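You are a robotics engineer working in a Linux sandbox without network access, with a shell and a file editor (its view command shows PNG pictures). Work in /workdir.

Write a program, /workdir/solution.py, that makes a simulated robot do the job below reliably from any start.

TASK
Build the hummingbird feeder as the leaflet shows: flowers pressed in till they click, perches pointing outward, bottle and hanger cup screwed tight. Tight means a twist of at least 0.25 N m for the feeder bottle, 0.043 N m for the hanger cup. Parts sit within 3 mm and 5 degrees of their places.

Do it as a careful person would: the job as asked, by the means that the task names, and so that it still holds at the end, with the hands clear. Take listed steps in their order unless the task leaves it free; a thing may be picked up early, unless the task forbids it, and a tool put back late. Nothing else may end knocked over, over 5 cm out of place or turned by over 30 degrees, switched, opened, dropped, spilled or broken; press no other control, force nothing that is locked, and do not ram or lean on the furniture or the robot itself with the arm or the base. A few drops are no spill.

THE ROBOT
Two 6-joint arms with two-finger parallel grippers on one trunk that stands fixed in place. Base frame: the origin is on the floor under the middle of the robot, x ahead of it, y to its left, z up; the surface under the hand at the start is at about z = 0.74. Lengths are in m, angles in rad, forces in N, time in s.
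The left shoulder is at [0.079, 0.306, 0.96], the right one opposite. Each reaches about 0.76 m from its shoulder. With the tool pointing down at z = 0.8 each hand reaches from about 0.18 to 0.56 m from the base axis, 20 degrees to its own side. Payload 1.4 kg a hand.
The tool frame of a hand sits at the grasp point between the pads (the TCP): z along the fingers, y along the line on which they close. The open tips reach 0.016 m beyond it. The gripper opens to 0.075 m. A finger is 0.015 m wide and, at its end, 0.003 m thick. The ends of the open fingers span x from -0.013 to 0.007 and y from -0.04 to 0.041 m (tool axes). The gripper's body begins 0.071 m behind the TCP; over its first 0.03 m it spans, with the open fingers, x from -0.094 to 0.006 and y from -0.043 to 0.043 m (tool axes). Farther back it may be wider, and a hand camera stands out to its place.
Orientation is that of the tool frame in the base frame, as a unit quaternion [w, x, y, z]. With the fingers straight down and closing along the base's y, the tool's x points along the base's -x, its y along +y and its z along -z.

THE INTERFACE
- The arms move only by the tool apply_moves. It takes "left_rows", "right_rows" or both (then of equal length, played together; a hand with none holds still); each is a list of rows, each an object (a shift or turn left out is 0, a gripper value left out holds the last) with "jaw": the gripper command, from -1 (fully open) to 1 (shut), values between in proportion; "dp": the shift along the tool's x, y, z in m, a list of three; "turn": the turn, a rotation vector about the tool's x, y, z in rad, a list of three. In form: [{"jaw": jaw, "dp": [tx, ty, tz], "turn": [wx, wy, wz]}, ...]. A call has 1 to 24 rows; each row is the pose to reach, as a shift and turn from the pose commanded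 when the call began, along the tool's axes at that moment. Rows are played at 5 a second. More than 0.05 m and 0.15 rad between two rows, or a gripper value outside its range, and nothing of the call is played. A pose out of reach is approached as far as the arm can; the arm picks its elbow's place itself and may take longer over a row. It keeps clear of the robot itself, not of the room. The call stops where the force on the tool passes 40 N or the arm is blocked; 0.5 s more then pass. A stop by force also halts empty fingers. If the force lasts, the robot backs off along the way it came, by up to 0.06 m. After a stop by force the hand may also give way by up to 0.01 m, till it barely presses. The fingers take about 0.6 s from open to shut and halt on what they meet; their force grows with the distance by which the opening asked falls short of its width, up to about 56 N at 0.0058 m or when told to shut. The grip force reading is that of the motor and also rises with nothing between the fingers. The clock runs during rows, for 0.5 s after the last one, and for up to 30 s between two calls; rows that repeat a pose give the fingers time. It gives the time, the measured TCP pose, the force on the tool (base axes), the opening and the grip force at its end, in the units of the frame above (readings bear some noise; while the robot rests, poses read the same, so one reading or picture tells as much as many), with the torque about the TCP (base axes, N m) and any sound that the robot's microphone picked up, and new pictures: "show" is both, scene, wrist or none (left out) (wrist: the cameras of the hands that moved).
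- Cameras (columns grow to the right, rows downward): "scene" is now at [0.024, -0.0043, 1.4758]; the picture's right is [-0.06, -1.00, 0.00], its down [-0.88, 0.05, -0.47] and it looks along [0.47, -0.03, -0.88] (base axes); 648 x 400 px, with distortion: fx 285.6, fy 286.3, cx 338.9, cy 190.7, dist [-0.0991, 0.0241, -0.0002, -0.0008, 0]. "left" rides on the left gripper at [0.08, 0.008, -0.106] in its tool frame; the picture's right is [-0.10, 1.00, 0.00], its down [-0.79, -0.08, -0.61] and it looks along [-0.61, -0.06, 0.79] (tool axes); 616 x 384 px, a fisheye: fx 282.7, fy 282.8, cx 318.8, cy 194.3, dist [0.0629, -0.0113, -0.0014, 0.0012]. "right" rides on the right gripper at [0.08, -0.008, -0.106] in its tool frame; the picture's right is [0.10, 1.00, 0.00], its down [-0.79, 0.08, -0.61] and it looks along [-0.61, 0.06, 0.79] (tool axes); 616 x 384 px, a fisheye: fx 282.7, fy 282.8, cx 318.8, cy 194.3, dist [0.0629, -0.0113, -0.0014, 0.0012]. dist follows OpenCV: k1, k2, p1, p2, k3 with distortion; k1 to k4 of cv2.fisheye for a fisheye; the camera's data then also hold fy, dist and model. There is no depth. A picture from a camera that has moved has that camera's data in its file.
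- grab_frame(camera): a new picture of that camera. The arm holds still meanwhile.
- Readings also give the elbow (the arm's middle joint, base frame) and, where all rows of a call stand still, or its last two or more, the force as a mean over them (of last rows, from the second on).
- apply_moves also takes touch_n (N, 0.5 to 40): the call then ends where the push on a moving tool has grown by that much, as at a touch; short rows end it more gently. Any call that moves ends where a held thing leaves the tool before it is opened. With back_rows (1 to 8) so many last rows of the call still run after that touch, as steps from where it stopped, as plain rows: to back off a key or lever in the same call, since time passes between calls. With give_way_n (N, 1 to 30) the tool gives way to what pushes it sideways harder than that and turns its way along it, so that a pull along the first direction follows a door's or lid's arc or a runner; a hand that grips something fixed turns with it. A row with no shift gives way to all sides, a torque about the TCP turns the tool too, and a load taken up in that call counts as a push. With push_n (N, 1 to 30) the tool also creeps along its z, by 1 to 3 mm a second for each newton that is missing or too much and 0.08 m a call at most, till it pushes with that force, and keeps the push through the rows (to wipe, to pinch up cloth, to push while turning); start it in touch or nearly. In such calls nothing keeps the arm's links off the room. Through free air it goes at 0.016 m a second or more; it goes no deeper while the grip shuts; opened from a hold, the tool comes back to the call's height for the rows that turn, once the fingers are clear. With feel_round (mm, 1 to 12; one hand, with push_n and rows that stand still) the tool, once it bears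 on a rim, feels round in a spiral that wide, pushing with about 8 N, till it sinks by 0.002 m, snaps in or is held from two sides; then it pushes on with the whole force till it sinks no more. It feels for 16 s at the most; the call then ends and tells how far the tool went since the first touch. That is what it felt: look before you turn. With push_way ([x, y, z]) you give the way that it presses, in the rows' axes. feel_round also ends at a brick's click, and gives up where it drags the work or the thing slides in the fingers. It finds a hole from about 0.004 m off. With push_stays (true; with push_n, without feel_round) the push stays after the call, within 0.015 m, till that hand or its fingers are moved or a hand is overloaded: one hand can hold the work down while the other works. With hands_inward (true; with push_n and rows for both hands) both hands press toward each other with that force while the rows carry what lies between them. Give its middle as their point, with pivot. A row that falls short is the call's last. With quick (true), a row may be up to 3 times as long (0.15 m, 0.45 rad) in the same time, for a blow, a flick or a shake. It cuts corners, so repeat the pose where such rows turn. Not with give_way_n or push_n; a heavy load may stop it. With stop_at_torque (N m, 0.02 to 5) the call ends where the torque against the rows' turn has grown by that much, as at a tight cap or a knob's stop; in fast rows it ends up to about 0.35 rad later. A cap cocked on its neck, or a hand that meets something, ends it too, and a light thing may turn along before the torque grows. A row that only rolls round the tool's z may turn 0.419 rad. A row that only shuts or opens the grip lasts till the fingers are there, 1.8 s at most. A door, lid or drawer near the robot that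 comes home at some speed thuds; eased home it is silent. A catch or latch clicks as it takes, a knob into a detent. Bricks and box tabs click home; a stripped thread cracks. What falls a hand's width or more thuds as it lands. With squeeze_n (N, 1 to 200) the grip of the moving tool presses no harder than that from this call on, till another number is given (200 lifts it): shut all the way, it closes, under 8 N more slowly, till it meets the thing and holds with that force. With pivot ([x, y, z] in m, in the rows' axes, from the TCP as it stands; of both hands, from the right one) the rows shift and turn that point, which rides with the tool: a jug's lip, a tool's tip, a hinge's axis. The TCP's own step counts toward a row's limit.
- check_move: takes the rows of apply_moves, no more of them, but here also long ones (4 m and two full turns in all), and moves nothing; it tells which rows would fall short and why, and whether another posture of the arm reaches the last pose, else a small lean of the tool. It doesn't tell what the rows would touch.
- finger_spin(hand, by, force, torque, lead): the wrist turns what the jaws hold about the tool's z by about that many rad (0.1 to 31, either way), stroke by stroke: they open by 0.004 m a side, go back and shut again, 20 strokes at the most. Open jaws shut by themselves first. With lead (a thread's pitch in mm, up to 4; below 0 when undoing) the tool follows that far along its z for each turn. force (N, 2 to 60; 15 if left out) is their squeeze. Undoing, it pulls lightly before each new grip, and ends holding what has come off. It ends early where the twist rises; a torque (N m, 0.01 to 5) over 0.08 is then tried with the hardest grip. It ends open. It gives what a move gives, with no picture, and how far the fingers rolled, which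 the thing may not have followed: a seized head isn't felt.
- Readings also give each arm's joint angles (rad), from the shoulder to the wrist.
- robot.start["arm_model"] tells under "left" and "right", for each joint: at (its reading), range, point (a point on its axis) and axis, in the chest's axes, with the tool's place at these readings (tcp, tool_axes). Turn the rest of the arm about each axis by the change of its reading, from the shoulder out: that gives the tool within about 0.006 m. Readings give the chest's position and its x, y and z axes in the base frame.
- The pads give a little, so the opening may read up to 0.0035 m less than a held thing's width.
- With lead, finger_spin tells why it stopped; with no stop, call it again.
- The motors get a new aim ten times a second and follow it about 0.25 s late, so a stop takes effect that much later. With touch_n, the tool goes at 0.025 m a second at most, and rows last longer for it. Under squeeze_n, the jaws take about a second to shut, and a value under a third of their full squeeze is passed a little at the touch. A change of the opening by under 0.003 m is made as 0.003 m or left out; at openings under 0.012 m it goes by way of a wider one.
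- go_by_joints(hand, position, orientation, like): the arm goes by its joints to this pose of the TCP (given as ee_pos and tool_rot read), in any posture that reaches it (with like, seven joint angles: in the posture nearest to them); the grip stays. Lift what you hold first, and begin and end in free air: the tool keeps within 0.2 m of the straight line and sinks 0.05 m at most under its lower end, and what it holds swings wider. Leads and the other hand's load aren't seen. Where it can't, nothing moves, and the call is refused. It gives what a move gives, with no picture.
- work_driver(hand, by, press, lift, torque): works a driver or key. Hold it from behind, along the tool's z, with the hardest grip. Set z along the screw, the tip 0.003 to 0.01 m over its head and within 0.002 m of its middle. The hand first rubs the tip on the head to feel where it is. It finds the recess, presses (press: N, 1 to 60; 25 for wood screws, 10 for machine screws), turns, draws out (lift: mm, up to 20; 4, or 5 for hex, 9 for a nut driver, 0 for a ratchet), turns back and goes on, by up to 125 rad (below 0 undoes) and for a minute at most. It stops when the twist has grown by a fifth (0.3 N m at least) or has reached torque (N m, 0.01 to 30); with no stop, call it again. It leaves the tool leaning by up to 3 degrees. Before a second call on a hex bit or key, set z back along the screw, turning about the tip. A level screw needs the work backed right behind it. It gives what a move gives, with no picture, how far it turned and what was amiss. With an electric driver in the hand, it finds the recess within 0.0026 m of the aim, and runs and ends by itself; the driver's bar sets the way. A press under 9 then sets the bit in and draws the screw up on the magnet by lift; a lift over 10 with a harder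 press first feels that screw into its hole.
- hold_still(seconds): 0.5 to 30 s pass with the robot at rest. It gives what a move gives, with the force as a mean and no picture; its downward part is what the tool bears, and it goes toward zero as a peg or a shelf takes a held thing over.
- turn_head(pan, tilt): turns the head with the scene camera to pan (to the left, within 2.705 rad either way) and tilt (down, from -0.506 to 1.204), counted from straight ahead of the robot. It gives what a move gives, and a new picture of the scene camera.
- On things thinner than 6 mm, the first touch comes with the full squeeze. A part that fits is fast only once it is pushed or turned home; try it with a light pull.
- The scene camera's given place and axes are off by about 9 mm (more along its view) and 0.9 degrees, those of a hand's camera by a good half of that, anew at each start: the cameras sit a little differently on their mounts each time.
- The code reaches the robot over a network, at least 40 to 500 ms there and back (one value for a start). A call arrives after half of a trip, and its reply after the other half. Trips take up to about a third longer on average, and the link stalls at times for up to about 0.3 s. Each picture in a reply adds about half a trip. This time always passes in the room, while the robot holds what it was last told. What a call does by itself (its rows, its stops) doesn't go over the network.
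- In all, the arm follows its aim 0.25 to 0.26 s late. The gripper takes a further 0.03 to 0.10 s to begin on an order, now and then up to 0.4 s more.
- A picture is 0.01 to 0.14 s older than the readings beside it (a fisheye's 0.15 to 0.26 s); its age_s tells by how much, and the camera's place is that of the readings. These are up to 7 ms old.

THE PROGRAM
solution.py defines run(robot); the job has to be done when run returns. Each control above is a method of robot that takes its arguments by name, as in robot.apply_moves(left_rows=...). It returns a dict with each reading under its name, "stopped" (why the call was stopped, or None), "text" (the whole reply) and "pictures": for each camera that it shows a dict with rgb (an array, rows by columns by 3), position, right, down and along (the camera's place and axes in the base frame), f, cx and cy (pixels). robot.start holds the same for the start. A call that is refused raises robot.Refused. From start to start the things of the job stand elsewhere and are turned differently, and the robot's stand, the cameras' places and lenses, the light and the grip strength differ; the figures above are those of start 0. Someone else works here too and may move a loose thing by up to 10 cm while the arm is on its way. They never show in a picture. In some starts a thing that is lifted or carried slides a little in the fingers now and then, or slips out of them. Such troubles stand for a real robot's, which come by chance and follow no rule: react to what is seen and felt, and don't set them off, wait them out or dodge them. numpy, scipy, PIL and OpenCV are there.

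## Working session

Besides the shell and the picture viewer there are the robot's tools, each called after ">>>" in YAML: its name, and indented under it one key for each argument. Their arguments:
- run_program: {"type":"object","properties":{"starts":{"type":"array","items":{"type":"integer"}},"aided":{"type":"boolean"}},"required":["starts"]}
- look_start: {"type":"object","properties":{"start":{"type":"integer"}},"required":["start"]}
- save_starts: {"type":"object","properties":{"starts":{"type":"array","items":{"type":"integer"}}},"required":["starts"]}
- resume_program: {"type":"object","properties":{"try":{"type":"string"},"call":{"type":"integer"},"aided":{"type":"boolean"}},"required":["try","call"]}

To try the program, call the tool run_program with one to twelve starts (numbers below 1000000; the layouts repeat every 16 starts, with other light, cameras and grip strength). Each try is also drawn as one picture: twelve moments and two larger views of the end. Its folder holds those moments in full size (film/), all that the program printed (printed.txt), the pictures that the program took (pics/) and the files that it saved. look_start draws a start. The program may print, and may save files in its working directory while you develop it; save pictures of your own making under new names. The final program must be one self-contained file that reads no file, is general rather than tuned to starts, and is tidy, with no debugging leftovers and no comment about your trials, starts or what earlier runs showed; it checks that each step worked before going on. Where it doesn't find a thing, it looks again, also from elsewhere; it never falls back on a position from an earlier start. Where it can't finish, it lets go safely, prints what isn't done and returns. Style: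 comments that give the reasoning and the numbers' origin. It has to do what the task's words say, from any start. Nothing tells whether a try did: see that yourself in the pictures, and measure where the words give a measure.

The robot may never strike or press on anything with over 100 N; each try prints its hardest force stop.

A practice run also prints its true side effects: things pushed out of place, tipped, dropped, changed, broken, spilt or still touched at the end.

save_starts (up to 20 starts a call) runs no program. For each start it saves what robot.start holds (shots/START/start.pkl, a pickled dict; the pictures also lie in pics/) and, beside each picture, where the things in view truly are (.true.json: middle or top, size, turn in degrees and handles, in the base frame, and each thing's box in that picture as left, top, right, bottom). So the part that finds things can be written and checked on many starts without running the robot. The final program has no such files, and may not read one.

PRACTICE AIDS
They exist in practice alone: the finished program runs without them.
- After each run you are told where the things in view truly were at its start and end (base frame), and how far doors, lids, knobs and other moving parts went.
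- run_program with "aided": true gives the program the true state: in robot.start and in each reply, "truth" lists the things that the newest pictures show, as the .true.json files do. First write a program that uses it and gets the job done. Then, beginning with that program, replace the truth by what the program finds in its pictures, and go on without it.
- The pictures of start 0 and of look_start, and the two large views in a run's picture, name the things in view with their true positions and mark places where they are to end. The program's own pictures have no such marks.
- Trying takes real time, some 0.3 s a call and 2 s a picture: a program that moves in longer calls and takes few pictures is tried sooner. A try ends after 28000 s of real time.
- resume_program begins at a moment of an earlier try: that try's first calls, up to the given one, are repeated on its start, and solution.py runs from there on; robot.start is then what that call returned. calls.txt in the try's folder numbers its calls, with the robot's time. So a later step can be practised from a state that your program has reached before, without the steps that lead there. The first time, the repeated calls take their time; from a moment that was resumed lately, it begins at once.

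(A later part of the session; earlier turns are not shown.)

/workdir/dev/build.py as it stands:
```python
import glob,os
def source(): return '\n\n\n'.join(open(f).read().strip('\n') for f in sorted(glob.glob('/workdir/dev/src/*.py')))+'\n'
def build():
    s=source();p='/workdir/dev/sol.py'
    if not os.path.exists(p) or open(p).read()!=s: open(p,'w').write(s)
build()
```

```bash
cd /workdir; cat tmp/p1.py; echo ------; cat tmp/p2.py; echo ------; cat dev/off.py; echo -----; cat dev/wrap.py
```

```text
import sys; sys.path.insert(0,'/workdir/dev')
from off import *
for ck in ('/workdir/runs/058_start142/ck/147.pkl','/workdir/runs/058_start146/ck/145.pkl'):
    job=restore(ck,Job)
    print(ck,'wall',np.round(job.wall,3),'edge',job.edge)
    seats=COVER_STEPS[0].seats
    g=job.goals(job.cover,seats)
    print({a.side:(np.isfinite(c).sum(),c.min()) for a,c in g.items()},'mounts',COVER.grips.mounts.sum())
    print('cover picks',len(job.all_picks([job.cover])),'basin picks',len(job.all_picks([job.basin])))
    for a in job.arms: print(a.side,np.round(a.joints.value*1e3,1),np.round(to_twist(inverse(a.origin)@a.foot.value)*1e3,1))
------
import sys; sys.path.insert(0,'/workdir/dev')
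from off import *
for run in sorted(glob.glob('/workdir/runs/0[45]*_start*')):
    cks=sorted(glob.glob(run+'/ck/*.pkl'),key=lambda f:int(f.split('/')[-1][:-4]))
    if not cks or int(run.split('/')[-1][:3])<44: continue
    try: job=restore(cks[0],Job)
    except Exception as e: continue
    w=job.wall;m=np.median(w[abs(WALL_YS)<.35]);bad=np.flatnonzero(w<m-.045);gap=np.flatnonzero((w>m+.04)&(WALL_YS<.3))
    if len(bad) or len(gap): print(run[-12:],'med',round(m,3),'near',[(round(WALL_YS[i],2),round(w[i]-m,2)) for i in bad],'gap',[(round(WALL_YS[i],2),round(w[i]-m,2)) for i in gap])
------
"""offline views"""
from t7 import *
import json
def pics(run):
    calls=[int(l.split()[0]) for l in open(run+'/calls.txt') if 'grab_frame' in l or 'turn_head' in l]
    fs=sorted((f for f in glob.glob(f'{run}/pics/*.png') if '/000_' not in f),key=lambda f:int(f.split('/')[-1].split('_')[0]))
    return dict(zip(calls[-len(fs):],fs))
def plays(run):
    out=[];f=open(run+'/fr.pkl','rb')
    try:
        while 1: out.append(pickle.load(f))
    except EOFError: return out
def pic(f):
    d=json.load(open(f[:-4]+'.json'));d['rgb']=cv2.imread(f)[:,:,::-1];return d
def goto(job,run,call):
    for arm in job.arms:
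        p=[x for x in plays(run) if x['side']==arm.side and x['n']<=call]
        if p: arm.joints.read=p[-1]['q'];arm.hand.value=arm.hand.prior=np.eye(4)
def view_at(job,run,call):
    f=pics(run)[call];goto(job,run,call);P_=pic(f)
    if 'scene' in f: return View(P_,job.head,colour_cast(P_['rgb']))
    arm=job.left if 'left' in f else job.right
    return View(P_,arm.camera,arm.cast)
-----
"""dev wrapper: logging, overlays, checkpoints"""
import sys,os,time,pickle,traceback,importlib
sys.path.insert(0,'/workdir/dev')
import build, numpy as np, cv2
import sol
from sol import *
np.set_printoptions(precision=3,suppress=True,linewidth=200)
LOG=open('log.txt','a')
TIM=open('times.txt','a')
def log(*a): print(*a,file=LOG,flush=True)
class Proxy:
    def __init__(s,r): s.r=r;s.n=0;s.start=r.start;s.Refused=r.Refused;s.last=r.start;s.t=0
    def __getattr__(s,k):
        f=getattr(s.r,k)
        def g(**kw):
            s.n+=1;t0=time.time();ts=s.t
            try: r=f(**kw)
            except s.r.Refused as e:
                log(f'[{s.n}] REFUSED',k,e);raise
            if 'time_s' in r: s.t=r['time_s'];s.last=r
            print(s.n,k,len(kw.get('left_rows',kw.get('right_rows',()))),'%.2f %.2f %.1f'%(s.t-ts,time.time()-t0,t0),'/'.join(reversed([fr.name for fr in traceback.extract_stack() if fr.filename.endswith('sol.py')])),file=TIM,flush=True)
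            extra=[l for l in r.get('text','').split('\n') if l and not l.startswith(('time_s','left_','right_','stops so far','chest','head pan','left joints','right joints'))]
            if k!='grab_frame' and not (k=='check_move' and 'short' not in r['text']) and (extra or r.get('stopped')): log(f'[{s.n}] {k}:',' | '.join(extra)[:400])
            return r
        return g
P=None;JOB=None
def overlay(view,bodies_own,others,z=None,size=330):
    U=[view.project(view.outline(sh,p,others+bodies_own)[0]) for sh,p in bodies_own]
    U=np.vstack(U)
    if len(U)<3: U=np.array([[0,0],[600,380.]])
    c=(U.min(0)+U.max(0))/2;h=max(np.ptp(U,axis=0).max()/2+14,25);z=size/2/h
    M=np.array([[z,0,size/2-z*c[0]],[0,z,size/2-z*c[1]]])
    im=cv2.warpAffine(np.clip(view.image*1.25,0,255).astype(np.uint8)[:,:,::-1],M,(size,size),flags=cv2.INTER_CUBIC)
    for p in (U@M[:,:2].T+M[:,2]).round().astype(int): cv2.circle(im,tuple(p.tolist()),0,(255,255,0),2 if z>2.5 else 1)
    return im
def save(name,im,text=''):
    os.makedirs('ov',exist_ok=True);cv2.putText(im,f'{name} {text}',(3,12),0,.42,(255,255,255),1);cv2.imwrite(f'ov/{name}.jpg',im)
def nm(t): return t.kind.name.split()[-1 if t.kind is CUP else 0]+(str(JOB.things.index(t)) if t.kind in(FLOWER,PERCH) else 'B' if t.kind.colour==BOARD else '')
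def ps(M): return '(%.1f %.1f %.1f | yaw %.1f tilt %.1f)'%(*(M[:3,3]*1e3-[0,0,740]),np.degrees(np.arctan2(M[1,0],M[0,0])),np.degrees(np.arccos(np.clip(M[2,2],-1,1))))
def tw(t): return '[%.1f %.1f %.1f mm %.1f %.1f %.1f deg]'%(*(t[:3]*1e3),*np.degrees(t[3:]))
FITS=[]
_fi=Fit.__init__
def fi(s,*a): _fi(s,*a);FITS.append(s)
Fit.__init__=fi
def cam(view): return 'S' if view.camera is JOB.head else 'L' if view.camera is JOB.left.camera else 'R'
_ob=Scene.observe
def ob(s,view,thing,reach=0.13):
    FITS.clear();before=inverse(view.camera.pose())@thing.pose();v0=thing.value;t=time.time()
    ok=_ob(s,view,thing,reach)
    after=inverse(view.camera.pose())@thing.pose();d=to_twist(inverse(before)@after)
    sup=' '.join('%.2f'%f.support for f in FITS)
    log(f'[{P.n}] obs {cam(view)} {nm(thing)} {"ok" if ok else "NO"} sup {sup} n {FITS[0].count[1]:.0f} rel {tw(d)} own {np.linalg.norm(v0[:3,3]-thing.value[:3,3])*1e3:.1f} {time.time()-t:.1f}s')
    if reach or not ok:
        fam=s.family(thing);save(f'{P.n:04d}{cam(view)}_{nm(thing)}',overlay(view,[(m.shape,m.pose()) for m in fam],s.bodies(fam)),('ok ' if ok else 'NO ')+'%.2f'%max(f.support for f in FITS))
    return ok
Scene.observe=ob
_sf=Scene.see_fingers
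def sf(s,arm,view):
    FITS.clear();b=arm.camera.value;ok=_sf(s,arm,view)
    log(f'[{P.n}] fingers {cam(view)} sup {max(f.support for f in FITS):.2f} cam {tw(to_twist(inverse(b)@arm.camera.value))}')
    save(f'{P.n:04d}{cam(view)}_fingers',overlay(view,[(fingers_shape(arm.width),arm.pose())],[]));return ok
Scene.see_fingers=sf
J=[]
_ju=Scene.judge
def ju(s,*a):
    r=_ju(s,*a);J.append(r[0]);return r
Scene.judge=ju
_id=Scene.identify
def idn(s,views,place,things):
    J.clear();t=time.time();th=_id(s,views,place,things)
    log(f'[{P.n}] IDENT at {place[:2]} ->',nm(th)+ps(th.pose()) if th else None,np.round(sorted(J)[::-1][:6],2),f'{time.time()-t:.1f}s')
    for k,v in enumerate(views[-2:]):
        if th: save(f'{P.n:04d}id{k}_{nm(th)}',overlay(v,[(th.shape,th.pose())],s.bodies([th])),'%.2f'%max(J))
        else: save(f'{P.n:04d}id{k}_none',overlay(v,[(things[0].shape,shift(*place))],[]),'%.2f'%max(J))
    return th
Scene.identify=idn
REC=open('rec.pkl','ab')
_up=Scene.update
def up(s,view,nodes,fit):
    if view.camera is not s.head:
        arm=s.left if view.camera is s.left.camera else s.right;own=adjoint(fit.measured[0]);H=own.T@fit.terms[0][0]@own
        pickle.dump(dict(n=P.n,side=arm.side,q=arm.q,aim=arm.aim,play=arm.joints.play,width=arm.width,thing=nm(nodes[0]) if isinstance(nodes[0],Thing) else 'fingers',
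            rel=inverse(view.pose)@fit.pose,H=H,sup=fit.support,world=fit.pose,mount=arm.camera.value,parent=nodes[0].parent is not None),REC);REC.flush()
    _up(s,view,nodes,fit)
Scene.update=up
_F=Failed.__init__
def finit(s,*a):
    _F(s,*a);log(f'[{P.n if P else 0}] FAILED',*a)
    if JOB is not None and isinstance(P,Proxy): os.makedirs('ck',exist_ok=True);dump()
def dump(): Pk(open(f'ck/{P.n}.pkl','wb')).dump({k:v for k,v in JOB.__dict__.items() if k not in('calibrate','choices','setbacks')})
Failed.__init__=finit
class Pk(pickle.Pickler):
    def persistent_id(s,o):
        if isinstance(o,Proxy): return 'robot'
        return IDS.get(id(o))
class Un(pickle.Unpickler):
    def persistent_load(s,k): return P if k=='robot' else OBJ[k]
OBJ={k:v for k,v in vars(sol).items() if isinstance(v,Kind) or k.startswith('SLACK')}
OBJ.update({f'B{(i+1)%3}':b for i,b in enumerate(BOARDS)});OBJ.update({k+'.shape':v.shape for k,v in list(OBJ.items()) if isinstance(v,Kind)})
IDS={id(v):k for k,v in OBJ.items()}
def checkpoint(tag):
    os.makedirs('ck',exist_ok=True);dump();log(f'[{P.n}] CHECKPOINT {tag} t={P.t:.0f} cpu={time.process_time():.0f}')
def restore(path,cls):
    global JOB
    JOB=cls.__new__(cls);JOB.__dict__.update(Un(open(path,'rb')).load())
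    for t in JOB.things: t.failed=[f for f in getattr(t,'failed',[]) if isinstance(f,Pick)]
    for a in JOB.arms:
        if not hasattr(a,"force"): a.force=np.zeros(3);a.twist=0.
        if not hasattr(a,"grip"): a.grip=None
    if not hasattr(JOB,'parts'): JOB.parts=JOB.things[:10];JOB.boards=JOB.things[10:]
    if not hasattr(JOB,'mounter'): JOB.mounter=JOB.left
    JOB.left.other,JOB.right.other=JOB.right,JOB.left
    JOB.setbacks=Failed,getattr(P,'Refused',Failed)
    if not hasattr(JOB,'niche'): JOB.niche=np.zeros(len(WALL_YS))
    if not hasattr(JOB,'sounds'): JOB.sounds=JOB.left.sounds=JOB.right.sounds=[]
    if not hasattr(JOB,'silent'): JOB.silent=[]
    for t in JOB.things: t.turned=getattr(t,'turned',0.);t.reversed=getattr(t,'reversed',0.)
    return JOB
def begin(robot,cls,resume=None):
    global P,JOB
    P=Proxy(robot)
    if resume:
        P.n=int(os.path.basename(resume)[:-4]);return restore(resume,cls)
    JOB=cls(P);JOB.setbacks=JOB.setbacks[:2];return JOB
def state():
    for t in JOB.things:
        if t.known: log('  ',nm(t),ps(t.pose()),'mid',t.middle())
        else: log('  ',nm(t),'unknown')

_se=Arm.settle
def se(s,held,target,allowed,tries=4):
    n=P.n;m0=to_twist(inverse(s.pose()@held)@target);ok=_se(s,held,target,allowed,tries)
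    ok=abs(to_twist(inverse(s.pose()@held)@target)/allowed).max()<1
    log(f'[{P.n}] settle {s.side[0]} {"ok" if ok else "NO"} {P.n-n} {tw(m0)} -> {tw(to_twist(inverse(s.pose()@held)@target))}');return ok
Arm.settle=se
def traced(cls,name,before=None,after=None):
    f=getattr(cls,name)
    def g(s,*a,**k):
        if before: log(f'[{P.n}] >{name}',before(s,*a,**k))
        r=f(s,*a,**k)
        if after: log(f'[{P.n}] <{name}',after(s,r,*a,**k))
        return r
    setattr(cls,name,g)
def gr(t,k):
    g=t.kind.grips;return f'k{k} w{g.widths[k]*1e3:.0f} at {g.poses[k][:3,3]*1e3} z {g.poses[k][:3,2]}'
traced(Handling,'grasp',lambda s,p:f'{p.arm.side} {nm(p.thing)} {ps(p.thing.pose())} {gr(p.thing,p.index)} open {p.opening*1e3:.0f} tilt {np.degrees(np.arccos(-(p.thing.pose()@p.grip)[2,2])):.0f} c {p.cost:.1f}')
traced(Handling,'take',None,lambda s,r,p:(checkpoint('held0'),f'width {p.arm.width*1e3:.1f} grip off {tw(to_twist(p.thing.value@p.grip))}')[1])
traced(Handling,'hand_over',lambda s,a,k,p:f'{a.side} {gr(a.held,k)} at {ps(a.read_pose(p))}',lambda s,r,a,k,p:f'width {a.other.width*1e3:.1f} grip off {tw(to_twist(a.other.held.value@a.other.held.kind.grips.poses[k]))}')
traced(Handling,'insert',lambda s,a,step,seat:f'{a.side} seat {seat[:3,3]*1e3} basin {ps(s.basin.pose())}')
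traced(Handling,'watch',None,lambda s,r,arms,t:f'{len(r)}/{len(arms)} in base {ps(shift(z=.74)@inverse(s.basin.pose())@t.pose())} sd {tw(np.sqrt(np.abs(np.diag(s.doubt(t,s.basin)))))} F {arms and arms[0].force[2]}')
traced(Arm,'press',None,lambda s,r,p,f:f'{f} z {s.pose()[2,3]*1e3-740:.1f} F {P.last[s.side+"_force"]} w {s.width*1e3:.1f}')
FR=open('fr.pkl','ab')
_pl=Arm.play
def pl(s,aims,**o):
    q0,a0=s.q,s.aim
    try: _pl(s,aims,**o)
    finally: pickle.dump(dict(n=P.n,side=s.side,q0=q0,a0=a0,aims=np.array(aims),q=s.q,held=s.held and s.held.kind.name,F=P.last[s.side+'_force'],M=P.last[s.side+'_moment']),FR);FR.flush()
Arm.play=pl
traced(Handling,'lay_down',lambda s,a:f'{a.side} {nm(a.held)}')
traced(Job,'mount',None,lambda s,r,st:checkpoint('mounted '+list(s.done)[-1]))
traced(Job,'fetch',None,lambda s,r,st:checkpoint('held '+nm(r.held)))
traced(Sliding,'plan_slide',None,lambda s,r,reach,ap:f'{ps(s.basin.pose())} unease {s.unease(s.basin.pose()[None],reach,ap)[0]:.1f} edge {s.edge:.3f} '+(f'-> {ps(r[1][-1])} {s.unease(r[1][-1:],reach,ap)[0]:.1f}' if r else 'none'))

traced(Arm,'take_aim',lambda s:f'{s.side} lag {((s.aim-s.q-s.lead(0))*1e3).round(0)} F {s.force}')
traced(Arm,'load',None,lambda s,r:f'{r}')
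traced(Screwing,'sweep',None,lambda s,r,a,h:f'{np.degrees(r)} at {h*1e3:.1f}')
traced(Screwing,'turn_down',None,lambda s,r,a,ang,push:f'{np.degrees(ang):.0f} -> {np.degrees(r):.1f} push {push:.0f} z {s.height_of(a)*1e3:.1f} F {a.force} Mz {a.twist} w {a.width*1e3:.1f}')
traced(Screwing,'screw',lambda s,a,t,st:(checkpoint('screw '+nm(t)),f'{a.side} basin {ps(s.basin.pose())}')[1],lambda s,r,a,t,st:f'{r} turned {np.degrees(t.turned):.0f}')
traced(Job,'work_through',lambda s,st,*a:(checkpoint('stage '+st[0].name),'')[1])
traced(Planner,'plan',None,lambda s,r,*a:'' if r else 'NONE')
traced(Motion,'route',None,lambda s,r,a,*k:f'{a.side} '+('NONE' if r is None else f'{len(r)}')) if 0 else 0
_ip=Job.in_place
def ip(s,t,st):
    a,h,g=s.off_seat(t,st);log(f'[{P.n}] in_place {st.name} aside {a*1e3:.1f} height {h*1e3:.1f} angle {np.degrees(g):.1f}');return _ip(s,t,st)
Job.in_place=ip
def full(robot,ck=None,first=None):
    t0=time.time();job=begin(robot,Job,ck)
    try:
        try:
            if first: first(job)
            if ck: job.calibrate=lambda:None
            job.build()
        except Failed as m: print('Giving up',m)
        job.__dict__.pop('calibrate',None)
        job.stand_clear()
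    except Exception:
        log(traceback.format_exc());print('EXC')
    state();print('undone',[s.name for s in STEPS if s.name not in job.done],f'real {time.time()-t0:.0f} cpu {time.process_time():.0f}')

traced(Handling,'plunge',None,lambda s,r,a,st,seat:f'aim {(seat[:3,3]*1e3).round(1)} at {(s.over(a.held,seat)*1e3).round(1)} mouth {st.mouth*1e3:.1f} F {a.force}')
```

```bash
cd /workdir/dev/src; cat 70_motion* 80_plans*
```

```text
# ---------------------------------------------------------------- paths

# The robot's own deck and the arms' feet on it, triangulated from the cameras: front, half width, bottom, top.
DECK, FEET = (0.159, 0.43, 0.795, 0.861), (0.13, 0.4, 0.86, 0.93)
SHY = 0.01  # by check_move, the robot keeps its arms about this far from them
ROOM = 0.02  # clearance sought on free paths: the arm runs up to 0.01 m off its aim
WALL_YS = np.arange(-0.7, 0.6, 0.02)


def from_deck(points):
    x, y, z = np.moveaxis(points, -1, 0)
    return np.min([np.linalg.norm(np.maximum([x - front, abs(y) - half, np.maximum(bottom - z, z - top)], 0), axis=0)
                   for front, half, bottom, top in (DECK, FEET)], 0)


def from_refusal(arm, postures, opening):
    """How far the arm, by its readings, stays from where the robot stops it before the deck."""
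    centres, radii = arm_spheres(arm.origin @ link_frames(arm.sign, postures), opening)
    return (from_deck(centres) - radii).min(-1) - SHY


class Motion(Scene):
    """Clearances, routes, and places to look from."""

    def __init__(self, robot):
        super().__init__(robot)
        self.wall, self.edge = np.full(len(WALL_YS), 9.0), 0.0  # x of the leaflets' feet and the table's near edge
        self.niche = np.zeros(len(WALL_YS))  # how much room is known behind those feet, low down
        self.wary = 0.045  # the arms' bulk keeps this much farther from the leaflets; less once they are calibrated

    def wall_at(self, y):
        return np.interp(y, WALL_YS, self.wall)

    def clearance(self, centres, radii, without=(), limit=ROOM, table=True):
        """The least gap from each set of spheres (..., n, 3) to the room and the things that nobody holds."""
        x, y, z = np.moveaxis(centres, -1, 0)
        # The leaflets stand 0.27 m high and lean back by 14 degrees or more.
        niche = np.interp(y, WALL_YS, self.niche) * ramp(z - TABLE, 0.27, 0.12)
        lean = np.maximum(np.minimum(0.25 * (z - TABLE), 0.055), niche) - self.wary * ramp(radii, 0.003, 0.01)
        wall = np.hypot(np.maximum(self.wall_at(y) + lean - x, 0), np.maximum(z - TABLE - 0.27, 0))
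        # Brushing the table does no harm, so it counts as 2 mm farther away.
        floor = z - TABLE + 2 * MM if table else 1
        return np.minimum((np.minimum(floor, wall) - radii).min(-1), self.from_things(centres, radii, without, limit))

    def from_things(self, centres, radii, without, limit=ROOM):
        gap = np.minimum(from_deck(centres) - radii, limit)
        radii = np.broadcast_to(radii, gap.shape)
        for thing in self.things:
            if thing.known and thing not in without and all(thing is not arm.held for arm in self.arms):
                near = np.linalg.norm(centres - thing.middle(), axis=-1) < thing.shape.radius + radii + limit
                for some in (near & (radii < 0.008), near & (radii >= 0.008)):
                    if some.any():
                        reach = limit + radii[some].max()
                        distance = thing.shape.distance(apply(inverse(thing.pose()), centres[some]), reach)
                        gap[some] = np.minimum(gap[some], distance - radii[some])
        return gap.min(-1)

    def spheres(self, arm, postures, without=()):
        """Spheres round the arm and what it holds."""
        frames = arm.joints.frames(postures)
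        centres, radii = arm_spheres(frames, arm.width)
        if arm.held and arm.held not in without:
            points = apply(arm.held.value, arm.held.shape.skin(8 * MM)[0])
            centres = np.concatenate([centres, apply(frames[..., 5, :, :], points)], -2)
            radii = np.r_[radii, np.full(len(points), 2 * MM)]
        return centres, radii

    def room(self, arm, postures, elbow_room=0.0):
        """The arm's clearance in these postures; the other arm counts as nearer by elbow_room."""
        centres, radii = self.spheres(arm, postures)
        other_centres, other_radii = self.spheres(arm.other, arm.other.q)
        apart = np.array([gaps(some, radii, other_centres, other_radii).min() for some in centres])
        return np.min([self.clearance(centres, radii), apart - elbow_room, from_refusal(arm, postures, arm.width)], 0)

    def free(self, arm, corners, ends):
        """Whether a path keeps its distance.  Near its ends (place, clearance) it only has to gain on theirs."""
        postures = np.vstack([np.linspace(a, b, int(abs(b - a).max() / 0.045) + 2)
                              for a, b in zip(corners, corners[1:])])
        places = arm.read_pose(postures)[:, :3, 3]
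        needed = np.minimum(*(gap - 2 * MM + 0.15 * np.linalg.norm(places - place, axis=1) for place, gap in ends))
        needed = np.minimum(needed, 0.9 * ROOM)
        return all((self.room(arm, postures[k::3]) >= needed[k::3]).all() for k in range(min(3, len(postures))))

    def plain_ways(self, arm, goal, ends):
        """Free ways that go straight, or first and last up or along the fingers."""
        poses = arm.joints.frames(np.array([arm.q, goal]))[:, 5]
        lifts = shift([0, -0.03, -0.07, -0.03], 0, [0.04, 0.08, 0.1, 0.17])
        raised = [[[]] + [[q] for q in arm.solve(np.vstack([lifts @ pose, pose @ shift(z=[-0.045])])) if leeway(q) > 0]
                  for pose in poses]
        # Far from its ends a path stays high if it can, as something may have been moved under it.
        low = (poses[:, 2, 3] < TABLE + 0.085) & (np.linalg.norm(poses[0, :2, 3] - poses[1, :2, 3]) > 0.08)
        ways = sorted(((a, b) for a in raised[0] for b in raised[1]),
                      key=lambda way: (np.array([len(way[0]), len(way[1])]) != low).sum())
        return (a + b + [goal] for a, b in ways if self.free(arm, [arm.q] + a + b + [goal], ends))

    def winding_ways(self, arm, goal, ends):
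        """Free ways through tight places: trees of random, mostly upward steps grow from both ends till they meet."""
        trees = [[arm.q]], [[goal]]
        for k in range(240):
            tree, other = trees[k % 2], trees[1 - k % 2]
            path = tree[self.chance.integers(len(tree), size=2).max()]  # young branches are preferred
            pose = arm.joints.frames(path[-1])[5]
            step = self.chance.normal(spread(0.04 * Z, 0), spread(0.04, 0.3)) * self.chance.choice([0.3, 1])
            q = arm.solve((shift(*step[:3]) @ pose @ from_twist(step * spread(0, 1)))[None])[0]
            if leeway(q) > 0 and self.free(arm, [path[-1], q], ends):
                tree.append(path + [q])
                rest = other[self.chance.integers(len(other), size=2).max()]
                if self.free(arm, [q, rest[-1]], ends):
                    way = tree[-1] + rest[::-1]
                    yield self.shortened(arm, way[::-1] if k % 2 else way, ends)

    def shortened(self, arm, way, ends):
        """A way without its start and its needless corners."""
        if len(way) == 1:
            return []
        k = next((k for k in range(len(way) - 1, 1, -1) if self.free(arm, [way[0], way[k]], ends)), 1)
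        return [way[k]] + self.shortened(arm, way[k:], ends)

    def route(self, arm, goal, then=()):
        """Corners of a free path to a posture, or None.  then: postures that the robot also has to allow from there."""
        if leeway(goal) < -0.02 or not np.isfinite(then).all():
            return None
        both = np.array([arm.q, goal])
        ends = list(zip(arm.read_pose(both)[:, :3, 3], self.room(arm, both)))
        for ways in (self.plain_ways, self.winding_ways):
            for way in islice(ways(arm, goal, ends), 2):
                if arm.allowed(way + list(then)):
                    return way
        return None

    def go(self, arm, goal, then=()):
        corners = self.route(arm, goal, then)
        if corners is None:
            raise Blocked(f"the {arm.side} arm finds no free way")
        arm.travel(corners)

    def park(self, *arms):
        """To the side, out of the other arm's way and the head camera's sight."""
        for arm in arms:
            goal = arm.solve((shift(0.24, -0.47 * arm.sign, 0.96) @ turn(Z, -0.5 * arm.sign) @ DOWN)[None])[0]
            if abs(goal - arm.q).max() > 0.1:
                self.go(arm, goal)

    def make_room(self, arm, point):
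        if np.linalg.norm(arm.other.pose()[:2, 3] - point[:2]) < 0.4:
            self.park(arm.other)

    def look(self, arm, *where, **how):
        self.post(arm, *where, **how)
        return arm.view()

    def post(self, arm, point, unlike=(), distance=0.16, height=0.03, without=()):
        """Take the arm's camera near a point, from a direction unlike the given ones.

        height: the hand stays that far above the table, for things not yet known.
        """
        turns = combos(turn(Z, circle(12)), turn(Y, np.array([10, -15, -35]) * DEG),
                       turn(X, np.array([-25, 0, 25]) * DEG), DOWN)
        # Above the picture's middle, so that the fingers stay short of the point and do not hide it.
        aims = [np.array([0, -np.sin(up), np.cos(up)]) * distance * k
                for up in (0.15, 0.32, 0.48) for k in (1, 1.15, 1.35, 1.6)]
        poses = shift(*point) @ combos(turns, shift(*-apply(arm.camera.value, np.array(aims)).T))
        postures = arm.solve(poses)
        eyes = (poses @ arm.camera.value)[:, :3, 3]
        ways = unit(point - eyes)
        # Best is near, little to move, from above, and at least 60 degrees from the earlier directions.
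        cost = (np.linalg.norm(point - eyes, axis=1) / 0.04 + 0.6 * np.linalg.norm(postures - arm.q, axis=1)
                + 4 * ramp(ways[:, 2], -0.5, -0.2) + sum(4 * ramp(ways @ way, 0.5, 1.0) for way in unlike))
        good = np.flatnonzero((leeway(postures) > 0.1) & (poses[:, 2, 3] > TABLE + height + 0.02))
        other = self.spheres(arm.other, arm.other.q, without)

        def suits(k):
            sight = point - ways[k] * np.arange(0.03, 0.13, 0.008)[:, None]
            return (min(gaps(sight, 0.0, *other).min(), self.from_things(sight, 0.0, without)) > 6 * MM
                    and self.room(arm, postures[k][None], 0.025)[0] > 0.8 * ROOM)

        for k in islice(filter(suits, good[np.argsort(cost[good])]), 0, 40, 8):  # neighbours in rank would fail alike
            corners = self.route(arm, postures[k])
            if corners:
                return arm.travel(corners)
        raise Blocked(f"the {arm.side} arm finds no place to look from")


# ---------------------------------------------------------------- choosing grips

BACK = 0.035  # the fingers come to a grip, and leave it, straight along themselves from this far
LIFT = 0.03  # more than any part sits deep in its board or seat
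LEAST = 1.2 * MM  # the tightest clearance that is planned for fingers: what they settle to
# In a tight spot grips are varied: less deep, nearer to an edge of the pads, leaning between their 15 degree steps.
TWEAKS = combos(shift(z=[0, -2 * MM]), shift([0, -4 * MM, 4 * MM]), turn(Y, np.array([0, 5, -5]) * DEG))
# What is tried in turn, with the clearance asked; at the last a finger may brush a neighbour.
TIERS = ((TWEAKS[:1], 3 * MM), (TWEAKS, LEAST), (TWEAKS, -2.5 * MM))
HANDOVER = 2.5  # its cost, against those of tight or awkward grips
# The giver's hand poses that are tried for a hand-over: in front of the robot, a little above the table.
MEETINGS = combos(shift([0.33, 0.41]), shift(y=[-0.1, 0, 0.1]), shift(z=TABLE + np.array([0.09, 0.15])),
                  all_turns(70, 10))


Pick = namedtuple("Pick", "cost thing arm index grip width opening")


def awkwardness(postures, clearance, least=LEAST):
    """A cost for tight spots and for postures near the arm's limits; infinite where it does not go at all."""
    free = leeway(postures).min(-1)
    return np.where((free > 0.06) & (clearance > least),
                    2 * ramp(free, 0.35, 0.06) + np.maximum(6 - clearance / MM, 0) ** 2 / 8, np.inf)


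def along(poses, distances):
    return poses[..., None, :, :] @ shift(z=-np.asarray(distances))


def lift_off(thing):
    """Up, and near the robot also forward, because its deck overhangs the table."""
    return shift(0.025 * ramp(thing.middle()[0] - DECK[0], 0.09, 0.04), 0, LIFT)


class Planner(Finder):
    """Which hand takes a part, and how, so that it can be mounted; by way of the other hand if need be."""

    def hand_clearance(self, arm, postures, openings, without):
        """The least clearance over each row of postures (n, m, 6), with each row's opening."""
        least = np.full(len(postures), -1.0)
        for opening in np.unique(openings):
            rows = np.flatnonzero((openings == opening) & (leeway(postures).min(-1) > 0.06))
            for some in np.array_split(rows, len(rows) // 100 + 1):
                centres, radii = arm_spheres(arm.joints.frames(postures[some]), opening)
                least[some] = np.minimum(self.clearance(centres, radii, without, 6 * MM),
                                         from_refusal(arm, postures[some], opening)).min(-1)
        return least

    def picks(self, arm, thing, tweaks, least):
        """All ways to take a thing where it lies: the best variant of each grip, wide open or barely."""
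        grips = thing.kind.grips
        poses = thing.pose() @ grips.poses
        # Fingers that point upward, or close steeply, would be in the table.
        index = np.flatnonzero((poses[:, 2, 2] < 0.1)
                               & (abs(poses[:, 2, 1]) * (grips.widths / 2 + 4 * MM) < poses[:, 2, 3] - TABLE))
        index = index[leeway(arm.solve(poses[index])) > -0.1]
        varied, widths = combos(grips.poses[index], tweaks), np.repeat(grips.widths[index], len(tweaks))
        poses = thing.pose() @ varied
        postures = arm.solve(np.concatenate([along(poses, [0, 0.012, BACK]), (lift_off(thing) @ poses)[:, None]], 1))
        openings = np.minimum(widths + [[16 * MM], [9 * MM]], FULL_OPENING)
        costs = np.array([awkwardness(postures, self.hand_clearance(arm, postures, some, [thing]), least)
                          for some in openings])
        for row, k in zip(*np.nonzero(np.isfinite(costs))):
            gap = grips.gap(thing.shape, along(varied[k], [0, 0.01, 0.02]), openings[row, k]).min()
            costs[row, k] += 0.6 * row + ramp(gap, 4 * MM, 0) + 1.5 * (1 + poses[k, 2, 2]) if gap > 0 else np.inf
        # Where the hand already is, it has had the best look.
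        costs += 1.5 * ramp(abs(np.nan_to_num(postures[:, 2]) - arm.q).max(-1), 0.15, 0.5)
        costs = costs.reshape(2, len(index), len(tweaks))
        costs += 0.15 * np.linalg.norm(to_twist(tweaks) / spread(MM, 0.05), axis=1)
        if thing.kind.screwed:
            costs[:, grips.mounts[index], 1:] = np.inf
        extra, out = grips.costs + thing.trouble(arm), []
        for n in np.flatnonzero(np.isfinite(costs).any((0, 2))):
            row, tweak = np.unravel_index(costs[:, n].argmin(), (2, len(tweaks)))
            k = n * len(tweaks) + tweak
            out.append(Pick(costs[row, n, tweak] + extra[index[n]], thing, arm, index[n], varied[k], widths[k],
                            openings[row, k]))
        return out

    def all_picks(self, things):
        """The picks of the first tier that has any that have not failed yet, cheapest first."""
        for tier in TIERS:
            picks = sorted((pick for thing in things for arm in self.arms for pick in self.picks(arm, thing, *tier)),
                           key=lambda pick: pick.cost)
            if any(pick.thing.trouble(pick.arm)[pick.index] < 4 for pick in picks):
                break
        return picks

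    def puts(self, arm, thing, grips, widths, seats):
        """For each grip: what it costs to mount the thing with it, and the best of the seats (basin's frame)."""
        poses = (self.basin.pose() @ seats)[None] @ grips[:, None]
        flat = poses.reshape(-1, 4, 4)
        postures = arm.solve(np.concatenate([along(flat, [0, 0.015, BACK]), (shift(z=LIFT) @ flat)[:, None]], 1))
        openings = np.repeat(widths, len(seats)) + 7 * MM
        costs = awkwardness(postures, self.hand_clearance(arm, postures, openings, [thing])) + 5 * (1 + flat[:, 2, 2])
        # A camera that is nearly level with the part sees neither the seat nor, behind the collar, the part.
        steepness = unit((flat @ arm.camera.value)[:, :3, 3] - flat[:, :3, 3])[:, 2]
        costs += np.where(steepness > 0.25, 8 * ramp(steepness, 0.5, 0.1), np.inf)
        costs = costs.reshape(len(grips), len(seats))
        if thing.kind.screwed:  # the seats run counterclockwise; the hand needs room to turn the other way
            blocked = np.isinf(costs).astype(int)
            costs += 0.5 * blocked.sum(1, keepdims=True) + 2 * sum(np.roll(blocked, k, 1) for k in (1, 2, 3))
        return costs.min(1), seats[costs.argmin(1)]

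    def meetings(self, giver):
        postures = giver.solve(MEETINGS)
        good = leeway(postures) > 0.2
        centres, radii = arm_spheres(giver.joints.frames(postures[good]), 0.04)
        good[good] = np.minimum(self.clearance(centres, radii), from_refusal(giver, postures[good], 0.04)) > 0.9 * ROOM
        return MEETINGS[good], postures[good]

    def meeting(self, giver, thing, grip, other_grip, choices):
        """The cost of a hand-over between two grips, and the giver's posture for it."""
        taker, (poses, postures) = giver.other, choices
        parts = poses @ inverse(grip)
        takes = taker.solve(along(parts @ other_grip, [0, BACK]))
        backs = giver.solve(poses @ shift(z=-BACK))
        # Low, and not over the basin, in case the part should drop.
        costs = (awkwardness(np.concatenate([takes, postures[:, None], backs[:, None]], 1), ROOM)
                 + (parts[:, 2, 3] - TABLE) / 0.12
                 + ramp(np.linalg.norm(parts[:, :2, 3] - self.basin.pose()[:2, 3], axis=1), 0.14, 0.08)
                 + 2 * ramp(parts[:, 0, 3] - self.edge, 0.08, 0))
        for k in np.argsort(costs)[:12]:
            if np.isinf(costs[k]):
                break
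            centres, radii = arm_spheres(taker.joints.frames(takes[k]), FULL_OPENING)
            own_centres, own_radii = arm_spheres(giver.joints.frames(postures[k]), 0.04)
            links = len(LINK_SPHERES)
            apart = min(gaps(centres[:, -links:], radii[-links:], own_centres, own_radii).min(),
                        gaps(centres, radii, own_centres[-links:], own_radii[-links:]).min())
            points = apply(parts[k], thing.shape.skin(8 * MM)[0])
            if min(apart, self.clearance(centres, radii, [thing]).min(), self.clearance(points, 0.005, [thing]),
                   from_refusal(taker, takes[k], FULL_OPENING).min()) > 0.9 * ROOM:
                return costs[k], postures[k]
        return np.inf, None

    @staticmethod
    def share(grip, width, other_grips, other_widths):
        """The gap between two hands on one part: both shut, as the second comes open, and as the first leaves open."""
        out = []
        for other, other_width in zip(inverse(grip) @ other_grips, other_widths):
            least = -1.0
            if other[2, 2] < 0.55:  # nearer to parallel than this, the grippers' bodies always meet
                shut, other_shut = hand_spheres(width), hand_spheres(other_width)
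                least = gaps(apply(other, other_shut[:, :3]), other_shut[:, 3], shut[:, :3], shut[:, 3]).min()
                for first, second, pose in ((width, other_width + 11 * MM, other),
                                            (other_width, width + 8 * MM, inverse(other))):
                    still, moving = hand_spheres(first), hand_spheres(second)
                    if least > 0:
                        centres = apply(along(pose, [0, 0.01, 0.022]), moving[:, :3])
                        least = min(least, gaps(centres, moving[:, 3], still[:, :3], still[:, 3]).min())
            out.append(least)
        return np.array(out)

    def onward(self, giver, thing, grip, width, goals, depth):
        """The cheapest way on from a grip by hand-overs: its cost, the taker's grip and the giver's posture.

        goals: for each arm, what it costs to mount the thing with each grip.
        """
        taker, grips = giver.other, thing.kind.grips
        costs = goals[taker].copy() if depth == 1 else grips.costs.copy()
        usable = np.flatnonzero(np.isfinite(costs))
        between = self.share(grip, width, grips.poses[usable], grips.widths[usable])
        tightness = 3 * ramp(between, 7 * MM, 1.5 * MM) + 4 * ramp(between, 3 * MM, 0)
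        costs[usable] += np.where(between > 0, tightness, np.inf)
        best = np.inf, None, None
        for k in np.argsort(costs)[:8 if depth == 1 else 25]:
            if costs[k] + HANDOVER * depth >= best[0]:
                break
            cost, posture = self.meeting(giver, thing, grip, grips.poses[k], self.choices[giver])
            if depth > 1 and np.isfinite(cost):
                cost += self.onward(taker, thing, grips.poses[k], grips.widths[k], goals, depth - 1)[0]
            best = min(best, (costs[k] + cost + HANDOVER, k, posture), key=lambda way: way[0])
        return best

    def goals(self, thing, seats):
        """What it costs each arm to mount a thing with each of its grips."""
        grips, costs = thing.kind.grips, {}
        self.choices = {arm: self.meetings(arm) for arm in self.arms}
        for arm in self.arms:
            costs[arm] = np.full(len(grips.poses), np.inf)
            some = grips.mounts
            costs[arm][some] = self.puts(arm, thing, grips.poses[some], grips.widths[some], seats)[0]
        self.mounter = min(self.arms, key=lambda arm: costs[arm].min())
        return costs

    def plan(self, things, goals):
        """The pick that leads to mounting one of the things most easily.

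        Failing that, any pick: the part is then laid down again, nearer to the hand that can mount it.
        """
        floor, picks = min(costs.min() for costs in goals.values()), self.all_picks(things)
        if np.isinf(floor) or not picks:
            return None
        least, best = min(((pick.cost + goals[pick.arm][pick.index], pick) for pick in picks), key=lambda way: way[0])
        for depth, count in ((1, 60), (2, 6)):
            fitting = [pick for pick in picks if np.isfinite(goals[pick.arm.other if depth == 1 else pick.arm]).any()]
            for pick in fitting[:count] if depth == 1 or np.isinf(least) else ():
                if pick.cost + HANDOVER * depth + floor + 1 < least:
                    cost = pick.cost + self.onward(pick.arm, pick.thing, pick.grip, pick.width, goals, depth)[0]
                    least, best = min((least, best), (cost, pick), key=lambda way: way[0])
        return best
```

```bash
cd /workdir/dev/src; cat 90_job* 87_sliding*
```

```text
# ---------------------------------------------------------------- the job

# One part to mount.  seats: its poses on the basin that are all the same place.  mouth: the height over the seat at
# which the two first meet.  inside: a height that it only gets to in its hole.  play: how freely it then sits.
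# pushes (N): they rise till it clicks, if it is to click.
Step = namedtuple("Step", "name kind seats mouth inside play pushes clicks thread", defaults=((), False, None))
# turns, pitch: from where it catches to its seat.  grip: the hand's height over the table.  facet: the turn between
# equal grips.  twist (N m): what is asked, and twice the reading's noise.  pushes, squeeze (N): for tightening.
Thread = namedtuple("Thread", "turns pitch grip facet twist pushes squeeze")

# Heights follow from the shapes; pitches and turns from how the hand sinks while it screws.  The pushes span the
# task's range for push fits as far as the arm's stop at 40 N allows.
SNUG = spread(0.25 * MM, 0.015)
COVER_STEPS = [Step("cover", COVER, shift(z=0.026) @ turn(Z, THIRDS), 0.0126, 0.0035,
                    spread((0.6 * MM, 0.6 * MM, 0.2 * MM), (0.003, 0.003, 0.015)), [6])]
FLOWER_STEPS = [Step(f"flower {k + 1}", FLOWER,
                     turn(Z, angle) @ shift(TUBE_CIRCLE * MM, 0, 0.0195) @ turn(Z, circle(12)),
                     0.0127, 0.004, SNUG, [8, 13, 18, 23, 28, 35], True) for k, angle in enumerate(THIRDS)]
PERCH_STEPS = [Step(f"perch {k + 1}", PERCH, seat[None], 0.018, 0.009, spread(0.3 * MM, (0.02, 0.02, 0.04)), [8, 14])
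               for k, seat in enumerate(PERCH_SEATS)]
BOTTLE_STEPS = [Step("bottle", BOTTLE, shift(z=0.0228) @ turn(Z, circle(12)), 0.0158, 0.0133, spread(0.3 * MM, 0.005),
                     thread=Thread(2.5, 4.3 * MM, 0.135, 45 * DEG, 0.25 + 0.07, [18, 21, 24, 27], 200))]
CUP_STEPS = [Step("hanger cup", CUP, shift(z=0.1588) @ turn(Z, circle(12)), 0.011, 0.008, SNUG,
                  thread=Thread(3, 1.5 * MM, 0.19, 5 * DEG, 0.043 + 0.07, [7, 9, 11], 20))]
# In the leaflet's order, each with how near to a shoulder the basin should stand for the hand to point straight down
# at its seats, and whether it needs room round it.
STAGES = [(COVER_STEPS, 0.48, False), (FLOWER_STEPS, 0.41, True), (PERCH_STEPS, 0.39, True),
          (BOTTLE_STEPS, 0.41, True), (CUP_STEPS, 0.41, True)]
STEPS = [step for steps, _, _ in STAGES for step in steps]


class Job(Screwing):
    def __init__(self, robot):
        super().__init__(robot)
        self.done, self.silent = {}, []  # the part in each finished step; the steps that have ended without their click
        self.setbacks = Failed, robot.Refused, ValueError  # the last comes from a fit or a plan that has no solution

    def loose(self, kind):
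        return [thing for thing in self.things if thing.kind is kind and thing not in self.done.values()]

    def seat_of(self, thing, step):
        """The nearest of a step's seats; where any turn will do, turned as the part is."""
        pose = inverse(self.basin.pose()) @ thing.pose()
        seat = step.seats[angle_between(step.seats, pose).argmin()]
        return self.basin.pose() @ (seat @ turn(Z, heading(inverse(seat) @ pose)) if len(step.seats) > 3 else seat)

    def off_seat(self, thing, step):
        """How a part lies from its seat: how far aside, how much higher, how much turned."""
        miss = inverse(self.seat_of(thing, step)) @ thing.pose()
        return np.linalg.norm(miss[:2, 3]), miss[2, 3], angle_between(miss, np.eye(4))

    def in_mouth(self, thing, step):
        aside, height, angle = self.off_seat(thing, step)
        return (thing.known and thing.kind is step.kind
                and aside < 3.5 * MM and height < step.inside and angle < 12 * DEG)

    def in_place(self, thing, step):
        """Within the task's 3 mm and, with a degree to spare, its 5 degrees."""
        aside, height, angle = self.off_seat(thing, step)
        return np.hypot(aside, height) < 3 * MM and angle < 4 * DEG

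    def suppose_seated(self, thing, step):
        """Only the next pictures can tell how far down it has gone."""
        thing.put(self.basin, self.seat_of(thing, step), step.play + spread(3 * MM * Z, 0), SLACK_MOUNTED)

    def seen_seated(self, thing, step, watchers, looks=3):
        """Whether a part is seen on its seat, by these arms or from other sides.  If no look shows it, it is lost."""
        ways, seen = [], False
        while True:
            if self.watch(watchers, thing) == {self.basin, thing}:
                seen = True
                if self.in_place(thing, step):
                    return True
            if len(ways) == looks:
                if not seen:
                    thing.lose()
                return False
            watchers = [self.nearer(thing.middle())]
            self.post(watchers[0], thing.middle(), ways, without=[thing])
            ways.append(unit(thing.middle() - watchers[0].camera.pose()[:3, 3]))

    def search_seats(self, steps):
        """A part that has been lost from sight may be sitting in a seat."""
        for step in steps:
            things = self.loose(step.kind)
            lost = [thing for thing in things if not thing.known]
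            if lost and not any(self.in_mouth(thing, step) for thing in things):
                self.suppose_seated(lost[0], step)
                try:
                    self.seen_seated(lost[0], step, [], 2)
                except Blocked:
                    lost[0].lose()

    def anchor(self):
        """Mounted parts sit at their seats, but for their play: a cover that has shifted must not mislead."""
        for step in STEPS:
            if step.name in self.done:
                thing = self.done[step.name]
                thing.put(self.basin, self.seat_of(thing, step), step.play, SLACK_MOUNTED)
        self.basin.loosen(spread(1 * MM, (0.002, 0.002, 0.02)))

    def leave_on_basin(self, arm, thing):
        """From now on a mishap must not lift the part: the basin would come along."""
        thing.put(self.basin, thing.pose(), spread(1.5 * MM, 0.04), SLACK_MOUNTED)
        arm.held = None

    def recover(self):
        """After a mishap: empty hands, clear of everything, and lost parts marked as such."""
        for arm in self.arms:
            if arm.held and not arm.gripping():
                arm.held.lose()
                arm.held = None
            elif arm.held and any(self.in_mouth(arm.held, step) for step in STEPS):
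                self.leave_on_basin(arm, arm.held)
        for arm in sorted(self.arms, key=lambda arm: arm.held is not None):
            if arm.held:
                if self.room(arm, arm.q[None])[0] < 0.5 * ROOM:
                    self.move_clear(arm, ((0, LIFT), (BACK / 2, LIFT / 2), (0, LIFT / 3)))
                self.lay_down(arm)
            else:
                if arm.jaw == 0:
                    self.open_up(arm)
                if self.room(arm, arm.q[None])[0] < 0.5 * ROOM:
                    self.back_off(arm)
        for arm in self.arms:
            arm.take_aim()

    def clear_way(self, things):
        """Lay a part down elsewhere that lies against the basin, or against one of these things."""
        points = np.vstack([apply(self.basin.pose(), APRON)]
                           + [apply(thing.pose(), thing.shape.skin(8 * MM)[0]) for thing in things if thing.known])
        hindering = [part for part in self.parts[1:] if part.known and not part.parent and part not in things
                     and part.shape.distance(apply(inverse(part.pose()), points), ROOM).min() < 0.9 * ROOM]
        for pick in self.all_picks(hindering)[:1]:
            self.take(pick)
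            self.lay_down(pick.arm)
            self.search()

    def fetch(self, steps):
        """Get a part for one of these steps into a hand; gives that arm."""
        things = self.loose(steps[0].kind)
        goals = self.goals(things[0], np.concatenate([step.seats for step in steps]))
        for attempt in range(5):
            pick = self.plan([thing for thing in things if thing.known], goals)
            if pick is None:
                break
            try:
                self.take(pick)
                return pick.arm
            except (Changed, Blocked):
                self.recover()
            except Failed:
                if pick.thing.parent is None:
                    pick.thing.lose()
                raise
        raise Failed(f"there is no way to take and mount a {steps[0].kind.name}")

    def set_in(self, steps):
        """Get the fingers on a part that is in the mouth of a seat; gives the arm, the part and the step."""
        self.sounds.clear()
        for thing, step in ((thing, step) for step in steps for thing in self.loose(step.kind)):
            if self.in_mouth(thing, step):  # left there by a mishap
                for pick in self.all_picks([thing]):
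                    if thing.kind.grips.mounts[pick.index]:
                        self.grasp(pick)
                        return pick.arm, thing, step
                raise Failed(f"no hand gets at the {thing.kind.name} in its seat")
        thing, seats = self.fetch(steps).held, np.concatenate([step.seats for step in steps])
        for attempt in range(4):
            arm, seat = self.bring(thing, seats)
            step = min(steps, key=lambda step: np.linalg.norm(step.seats[0, :3, 3] - seat[:3, 3]))
            self.anchor()
            try:
                self.insert(arm, step, seat)
                thing.turned = 0.0
                return arm, thing, step
            except Changed:
                pass
            except Blocked:
                self.park(arm.other)
                if attempt and len(seats) > 1:
                    seats = seats[(seats != seat).any((1, 2))]
        raise Failed(f"the {thing.kind.name} cannot be brought to its seat")

    def press_home(self, arm, thing, step):
        pose, seat = thing.pose(), self.seat_of(thing, step)
        # A peg that is turned in its socket jams.
        square = pose @ turn(Z, heading(inverse(pose) @ seat)) @ inverse(pose)
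        arm.glide(shift(z=min(seat[2, 3] - pose[2, 3], 0)) @ square @ arm.pose(), 0.003)
        # With the part askew in the fingers, a new grip helps more than force; so the hard pushes come later.
        for push in step.pushes[:3 + 2 * self.silent.count(step.name)]:
            if self.clicked():
                break
            if push > thing.kind.squeeze:  # the pads hold about as much as they squeeze
                arm.set_jaw(0, squeeze_n=50)
            arm.press(thing.middle(), -push * Z)

    def mount(self, steps):
        arm, thing, step = self.set_in(steps)
        self.leave_on_basin(arm, thing)
        # The aims lead far ahead of a pushing hand, and the robot would refuse those that come near its other arm.
        self.park(arm.other)
        if not step.thread:
            self.press_home(arm, thing, step)
        tight = step.thread and self.screw(arm, thing, step)
        self.open_up(arm)
        self.back_off(arm)
        self.suppose_seated(thing, step)
        if tight or self.clicked():  # a click, or the twist at the thread's end, tells more than any picture
            self.watch([arm], thing)
        else:
            if not self.seen_seated(thing, step, [arm]):
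                raise Failed(f"the {thing.kind.name} is not on its seat")
            # If it stays silent under the hardest push too, it has clicked unheard.
            if step.clicks and (self.silent.count(step.name) < 2 or self.sounds):
                self.silent.append(step.name)
                raise Failed(f"the {thing.kind.name} has not clicked")
        self.done[step.name] = thing

    def work_through(self, steps, reach, apron):
        """These steps, in any order among themselves."""
        mishaps, ready = 0, False
        while True:
            left = [step for step in steps if step.name not in self.done]
            if not left:
                return
            try:
                if not ready:
                    self.recover()
                    self.search_seats(left if mishaps else ())
                    self.search()
                    if mishaps % 3 == 2:
                        self.search_stands(self.loose(steps[0].kind))
                        self.clear_way(self.loose(steps[0].kind))
                    self.bring_near(reach, apron)
                    ready = True
                self.mount(left)
                mishaps, self.shunned = 0, ()
            except self.setbacks as mishap:
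                print(f"Trying again: {mishap}.")
                mishaps, ready = mishaps + 1, False
                if mishaps == 12:
                    raise
                if mishaps % 3 == 0:  # perhaps it goes better with the basin elsewhere
                    self.shunned += (self.basin.pose(),)

    def check_perches(self):
        """They alone sit loosely, so they may have come out since."""
        self.anchor()
        for step in PERCH_STEPS:
            with suppress(Blocked):  # it was seen on its seat before
                if not self.seen_seated(self.done[step.name], step, []):
                    del self.done[step.name]

    def build(self):
        self.calibrate()
        for stage in STAGES:
            self.work_through(*stage)
        self.check_perches()
        self.work_through(*STAGES[2])

    def stand_clear(self):
        for _ in range(3):
            try:
                self.recover()
                return self.park(*self.arms)
            except self.setbacks as mishap:
                print(f"Trying again: {mishap}.")


def run(robot):
    job = Job(robot)
    try:
        job.build()
    except job.setbacks as mishap:
        print(f"Giving up: {mishap}.")
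    job.stand_clear()
    undone = [step.name for step in STEPS if step.name not in job.done]
    print("Not done: " + ", ".join(undone) + "." if undone else "The feeder is built.")


# ---------------------------------------------------------------- sliding the basin

SHOULDERS = np.array([[0.06, 0.3], [0.06, -0.3]])
PERCH_SEATS = turn(Z, THIRDS) @ shift(SOCKET_CIRCLE * MM, 0, 0.0034)
# Where the perches will be, and the fingers that set them.
APRON = apply(PERCH_SEATS, MM * np.array([[33, -21, 25], [33, 0, 25], [33, 21, 25],
                                          [0, -20, 25], [0, 20, 25]])).reshape(-1, 3)


class Sliding(Handling):
    """The basin is slid by one of its sockets to where the hands can work on it."""

    shunned = ()  # its poses at which the work has failed again and again

    def unease(self, poses, reach, apron):
        """A cost for each place of the basin: 1 for each cm by which the nearer arm is farther off than reach."""
        radii = np.sort(np.linalg.norm(poses[:, None, :2, 3] - SHOULDERS, axis=2), 1)
        costs = 100 * np.maximum(radii[:, 0] - reach, 0) + 20 * np.maximum(radii[:, 1] - reach - 0.07, 0)
        # It also keeps from the table's edge, and far enough from the deck for a hand to turn over it.
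        costs += 100 * np.maximum(max(self.edge + 0.08, DECK[0] + 0.175) - poses[:, 0, 3], 0) ** 0.7
        for pose in self.shunned:
            costs += 5 * ramp(distance_between(poses, pose) / 0.06 + angle_between(poses, pose) / 0.8, 1, 0)
        if apron:
            costs += 8 * ramp(self.clearance(apply(poses, APRON), 0.0, self.family(self.basin), 0.03, False), 0.03, 0)
        return costs

    def slide_path(self, target):
        """The basin's poses straight to a target, or None if it would touch something on the way."""
        start = self.basin.pose()
        way, yaw = target[:3, 3] - start[:3, 3], to_twist(inverse(start) @ target)[5]
        length = np.linalg.norm(way) + 0.1 * abs(yaw)
        shares = eased(int(length / 0.008) + 3)
        poses = shift(*(shares[:, None] * way).T) @ start @ turn(Z, shares * yaw)
        points = np.vstack([apply(local, shape.skin(8 * MM)[0]) for shape, local in self.members(self.basin)])
        points = points[np.hypot(points[:, 0], points[:, 1]) > 0.052]  # only its wall, and what stands out of it
        gap = self.clearance(apply(poses[::2], points), 0.0, self.family(self.basin), table=False)
        # From a tight spot it only has to gain room.
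        needed = np.minimum(0.012, gap[0] - 2 * MM + 0.3 * length * shares[::2])
        return poses if (gap > needed).all() and gap[-1] > 0.012 else None

    def plan_slide(self, reach, apron):
        """The best slide that is worth its trouble, as the pick and the basin's poses; or None."""
        start, steps = self.basin.pose(), np.arange(-12, 13) * 0.02
        targets = combos(shift(steps[:18]), shift(y=steps), start, turn(Z, np.array([0, -25, 25, -50, 50]) * DEG))
        costs = (self.unease(targets, reach, apron) + distance_between(targets, start) / 0.06
                 + angle_between(targets, start))
        worth = np.flatnonzero(costs < self.unease(start[None], reach, apron)[0] - 1.5)
        picks = self.all_picks([self.basin])[:30] if len(worth) else []
        for index in worth[np.argsort(costs[worth])][:600]:
            poses = self.slide_path(targets[index])
            for pick in picks if poses is not None else ():
                hands = np.concatenate([poses[::3] @ pick.grip, along(poses[-1] @ pick.grip, [0, BACK])])
                postures, openings = pick.arm.solve(hands)[None], np.array([pick.opening])
                if self.hand_clearance(pick.arm, postures, openings, self.family(self.basin))[0] > 4 * MM:
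                    return pick, poses

    def bring_near(self, reach, apron):
        """Slide the basin, in up to three legs, while that gains anything."""
        for _ in range(3):
            slide = self.plan_slide(reach, apron)
            if slide is None:
                return
            pick, poses = slide
            arm = pick.arm
            self.park(arm.other)
            self.grasp(pick)
            grip = inverse(self.basin.pose()) @ arm.pose()
            try:
                arm.follow(arm.solve_near(poses @ grip))
            finally:
                self.basin.stand(arm.pose() @ inverse(grip), 4 * MM)
            self.open_up(arm)
            self.back_off(arm)
            self.sight(arm, self.basin)
```

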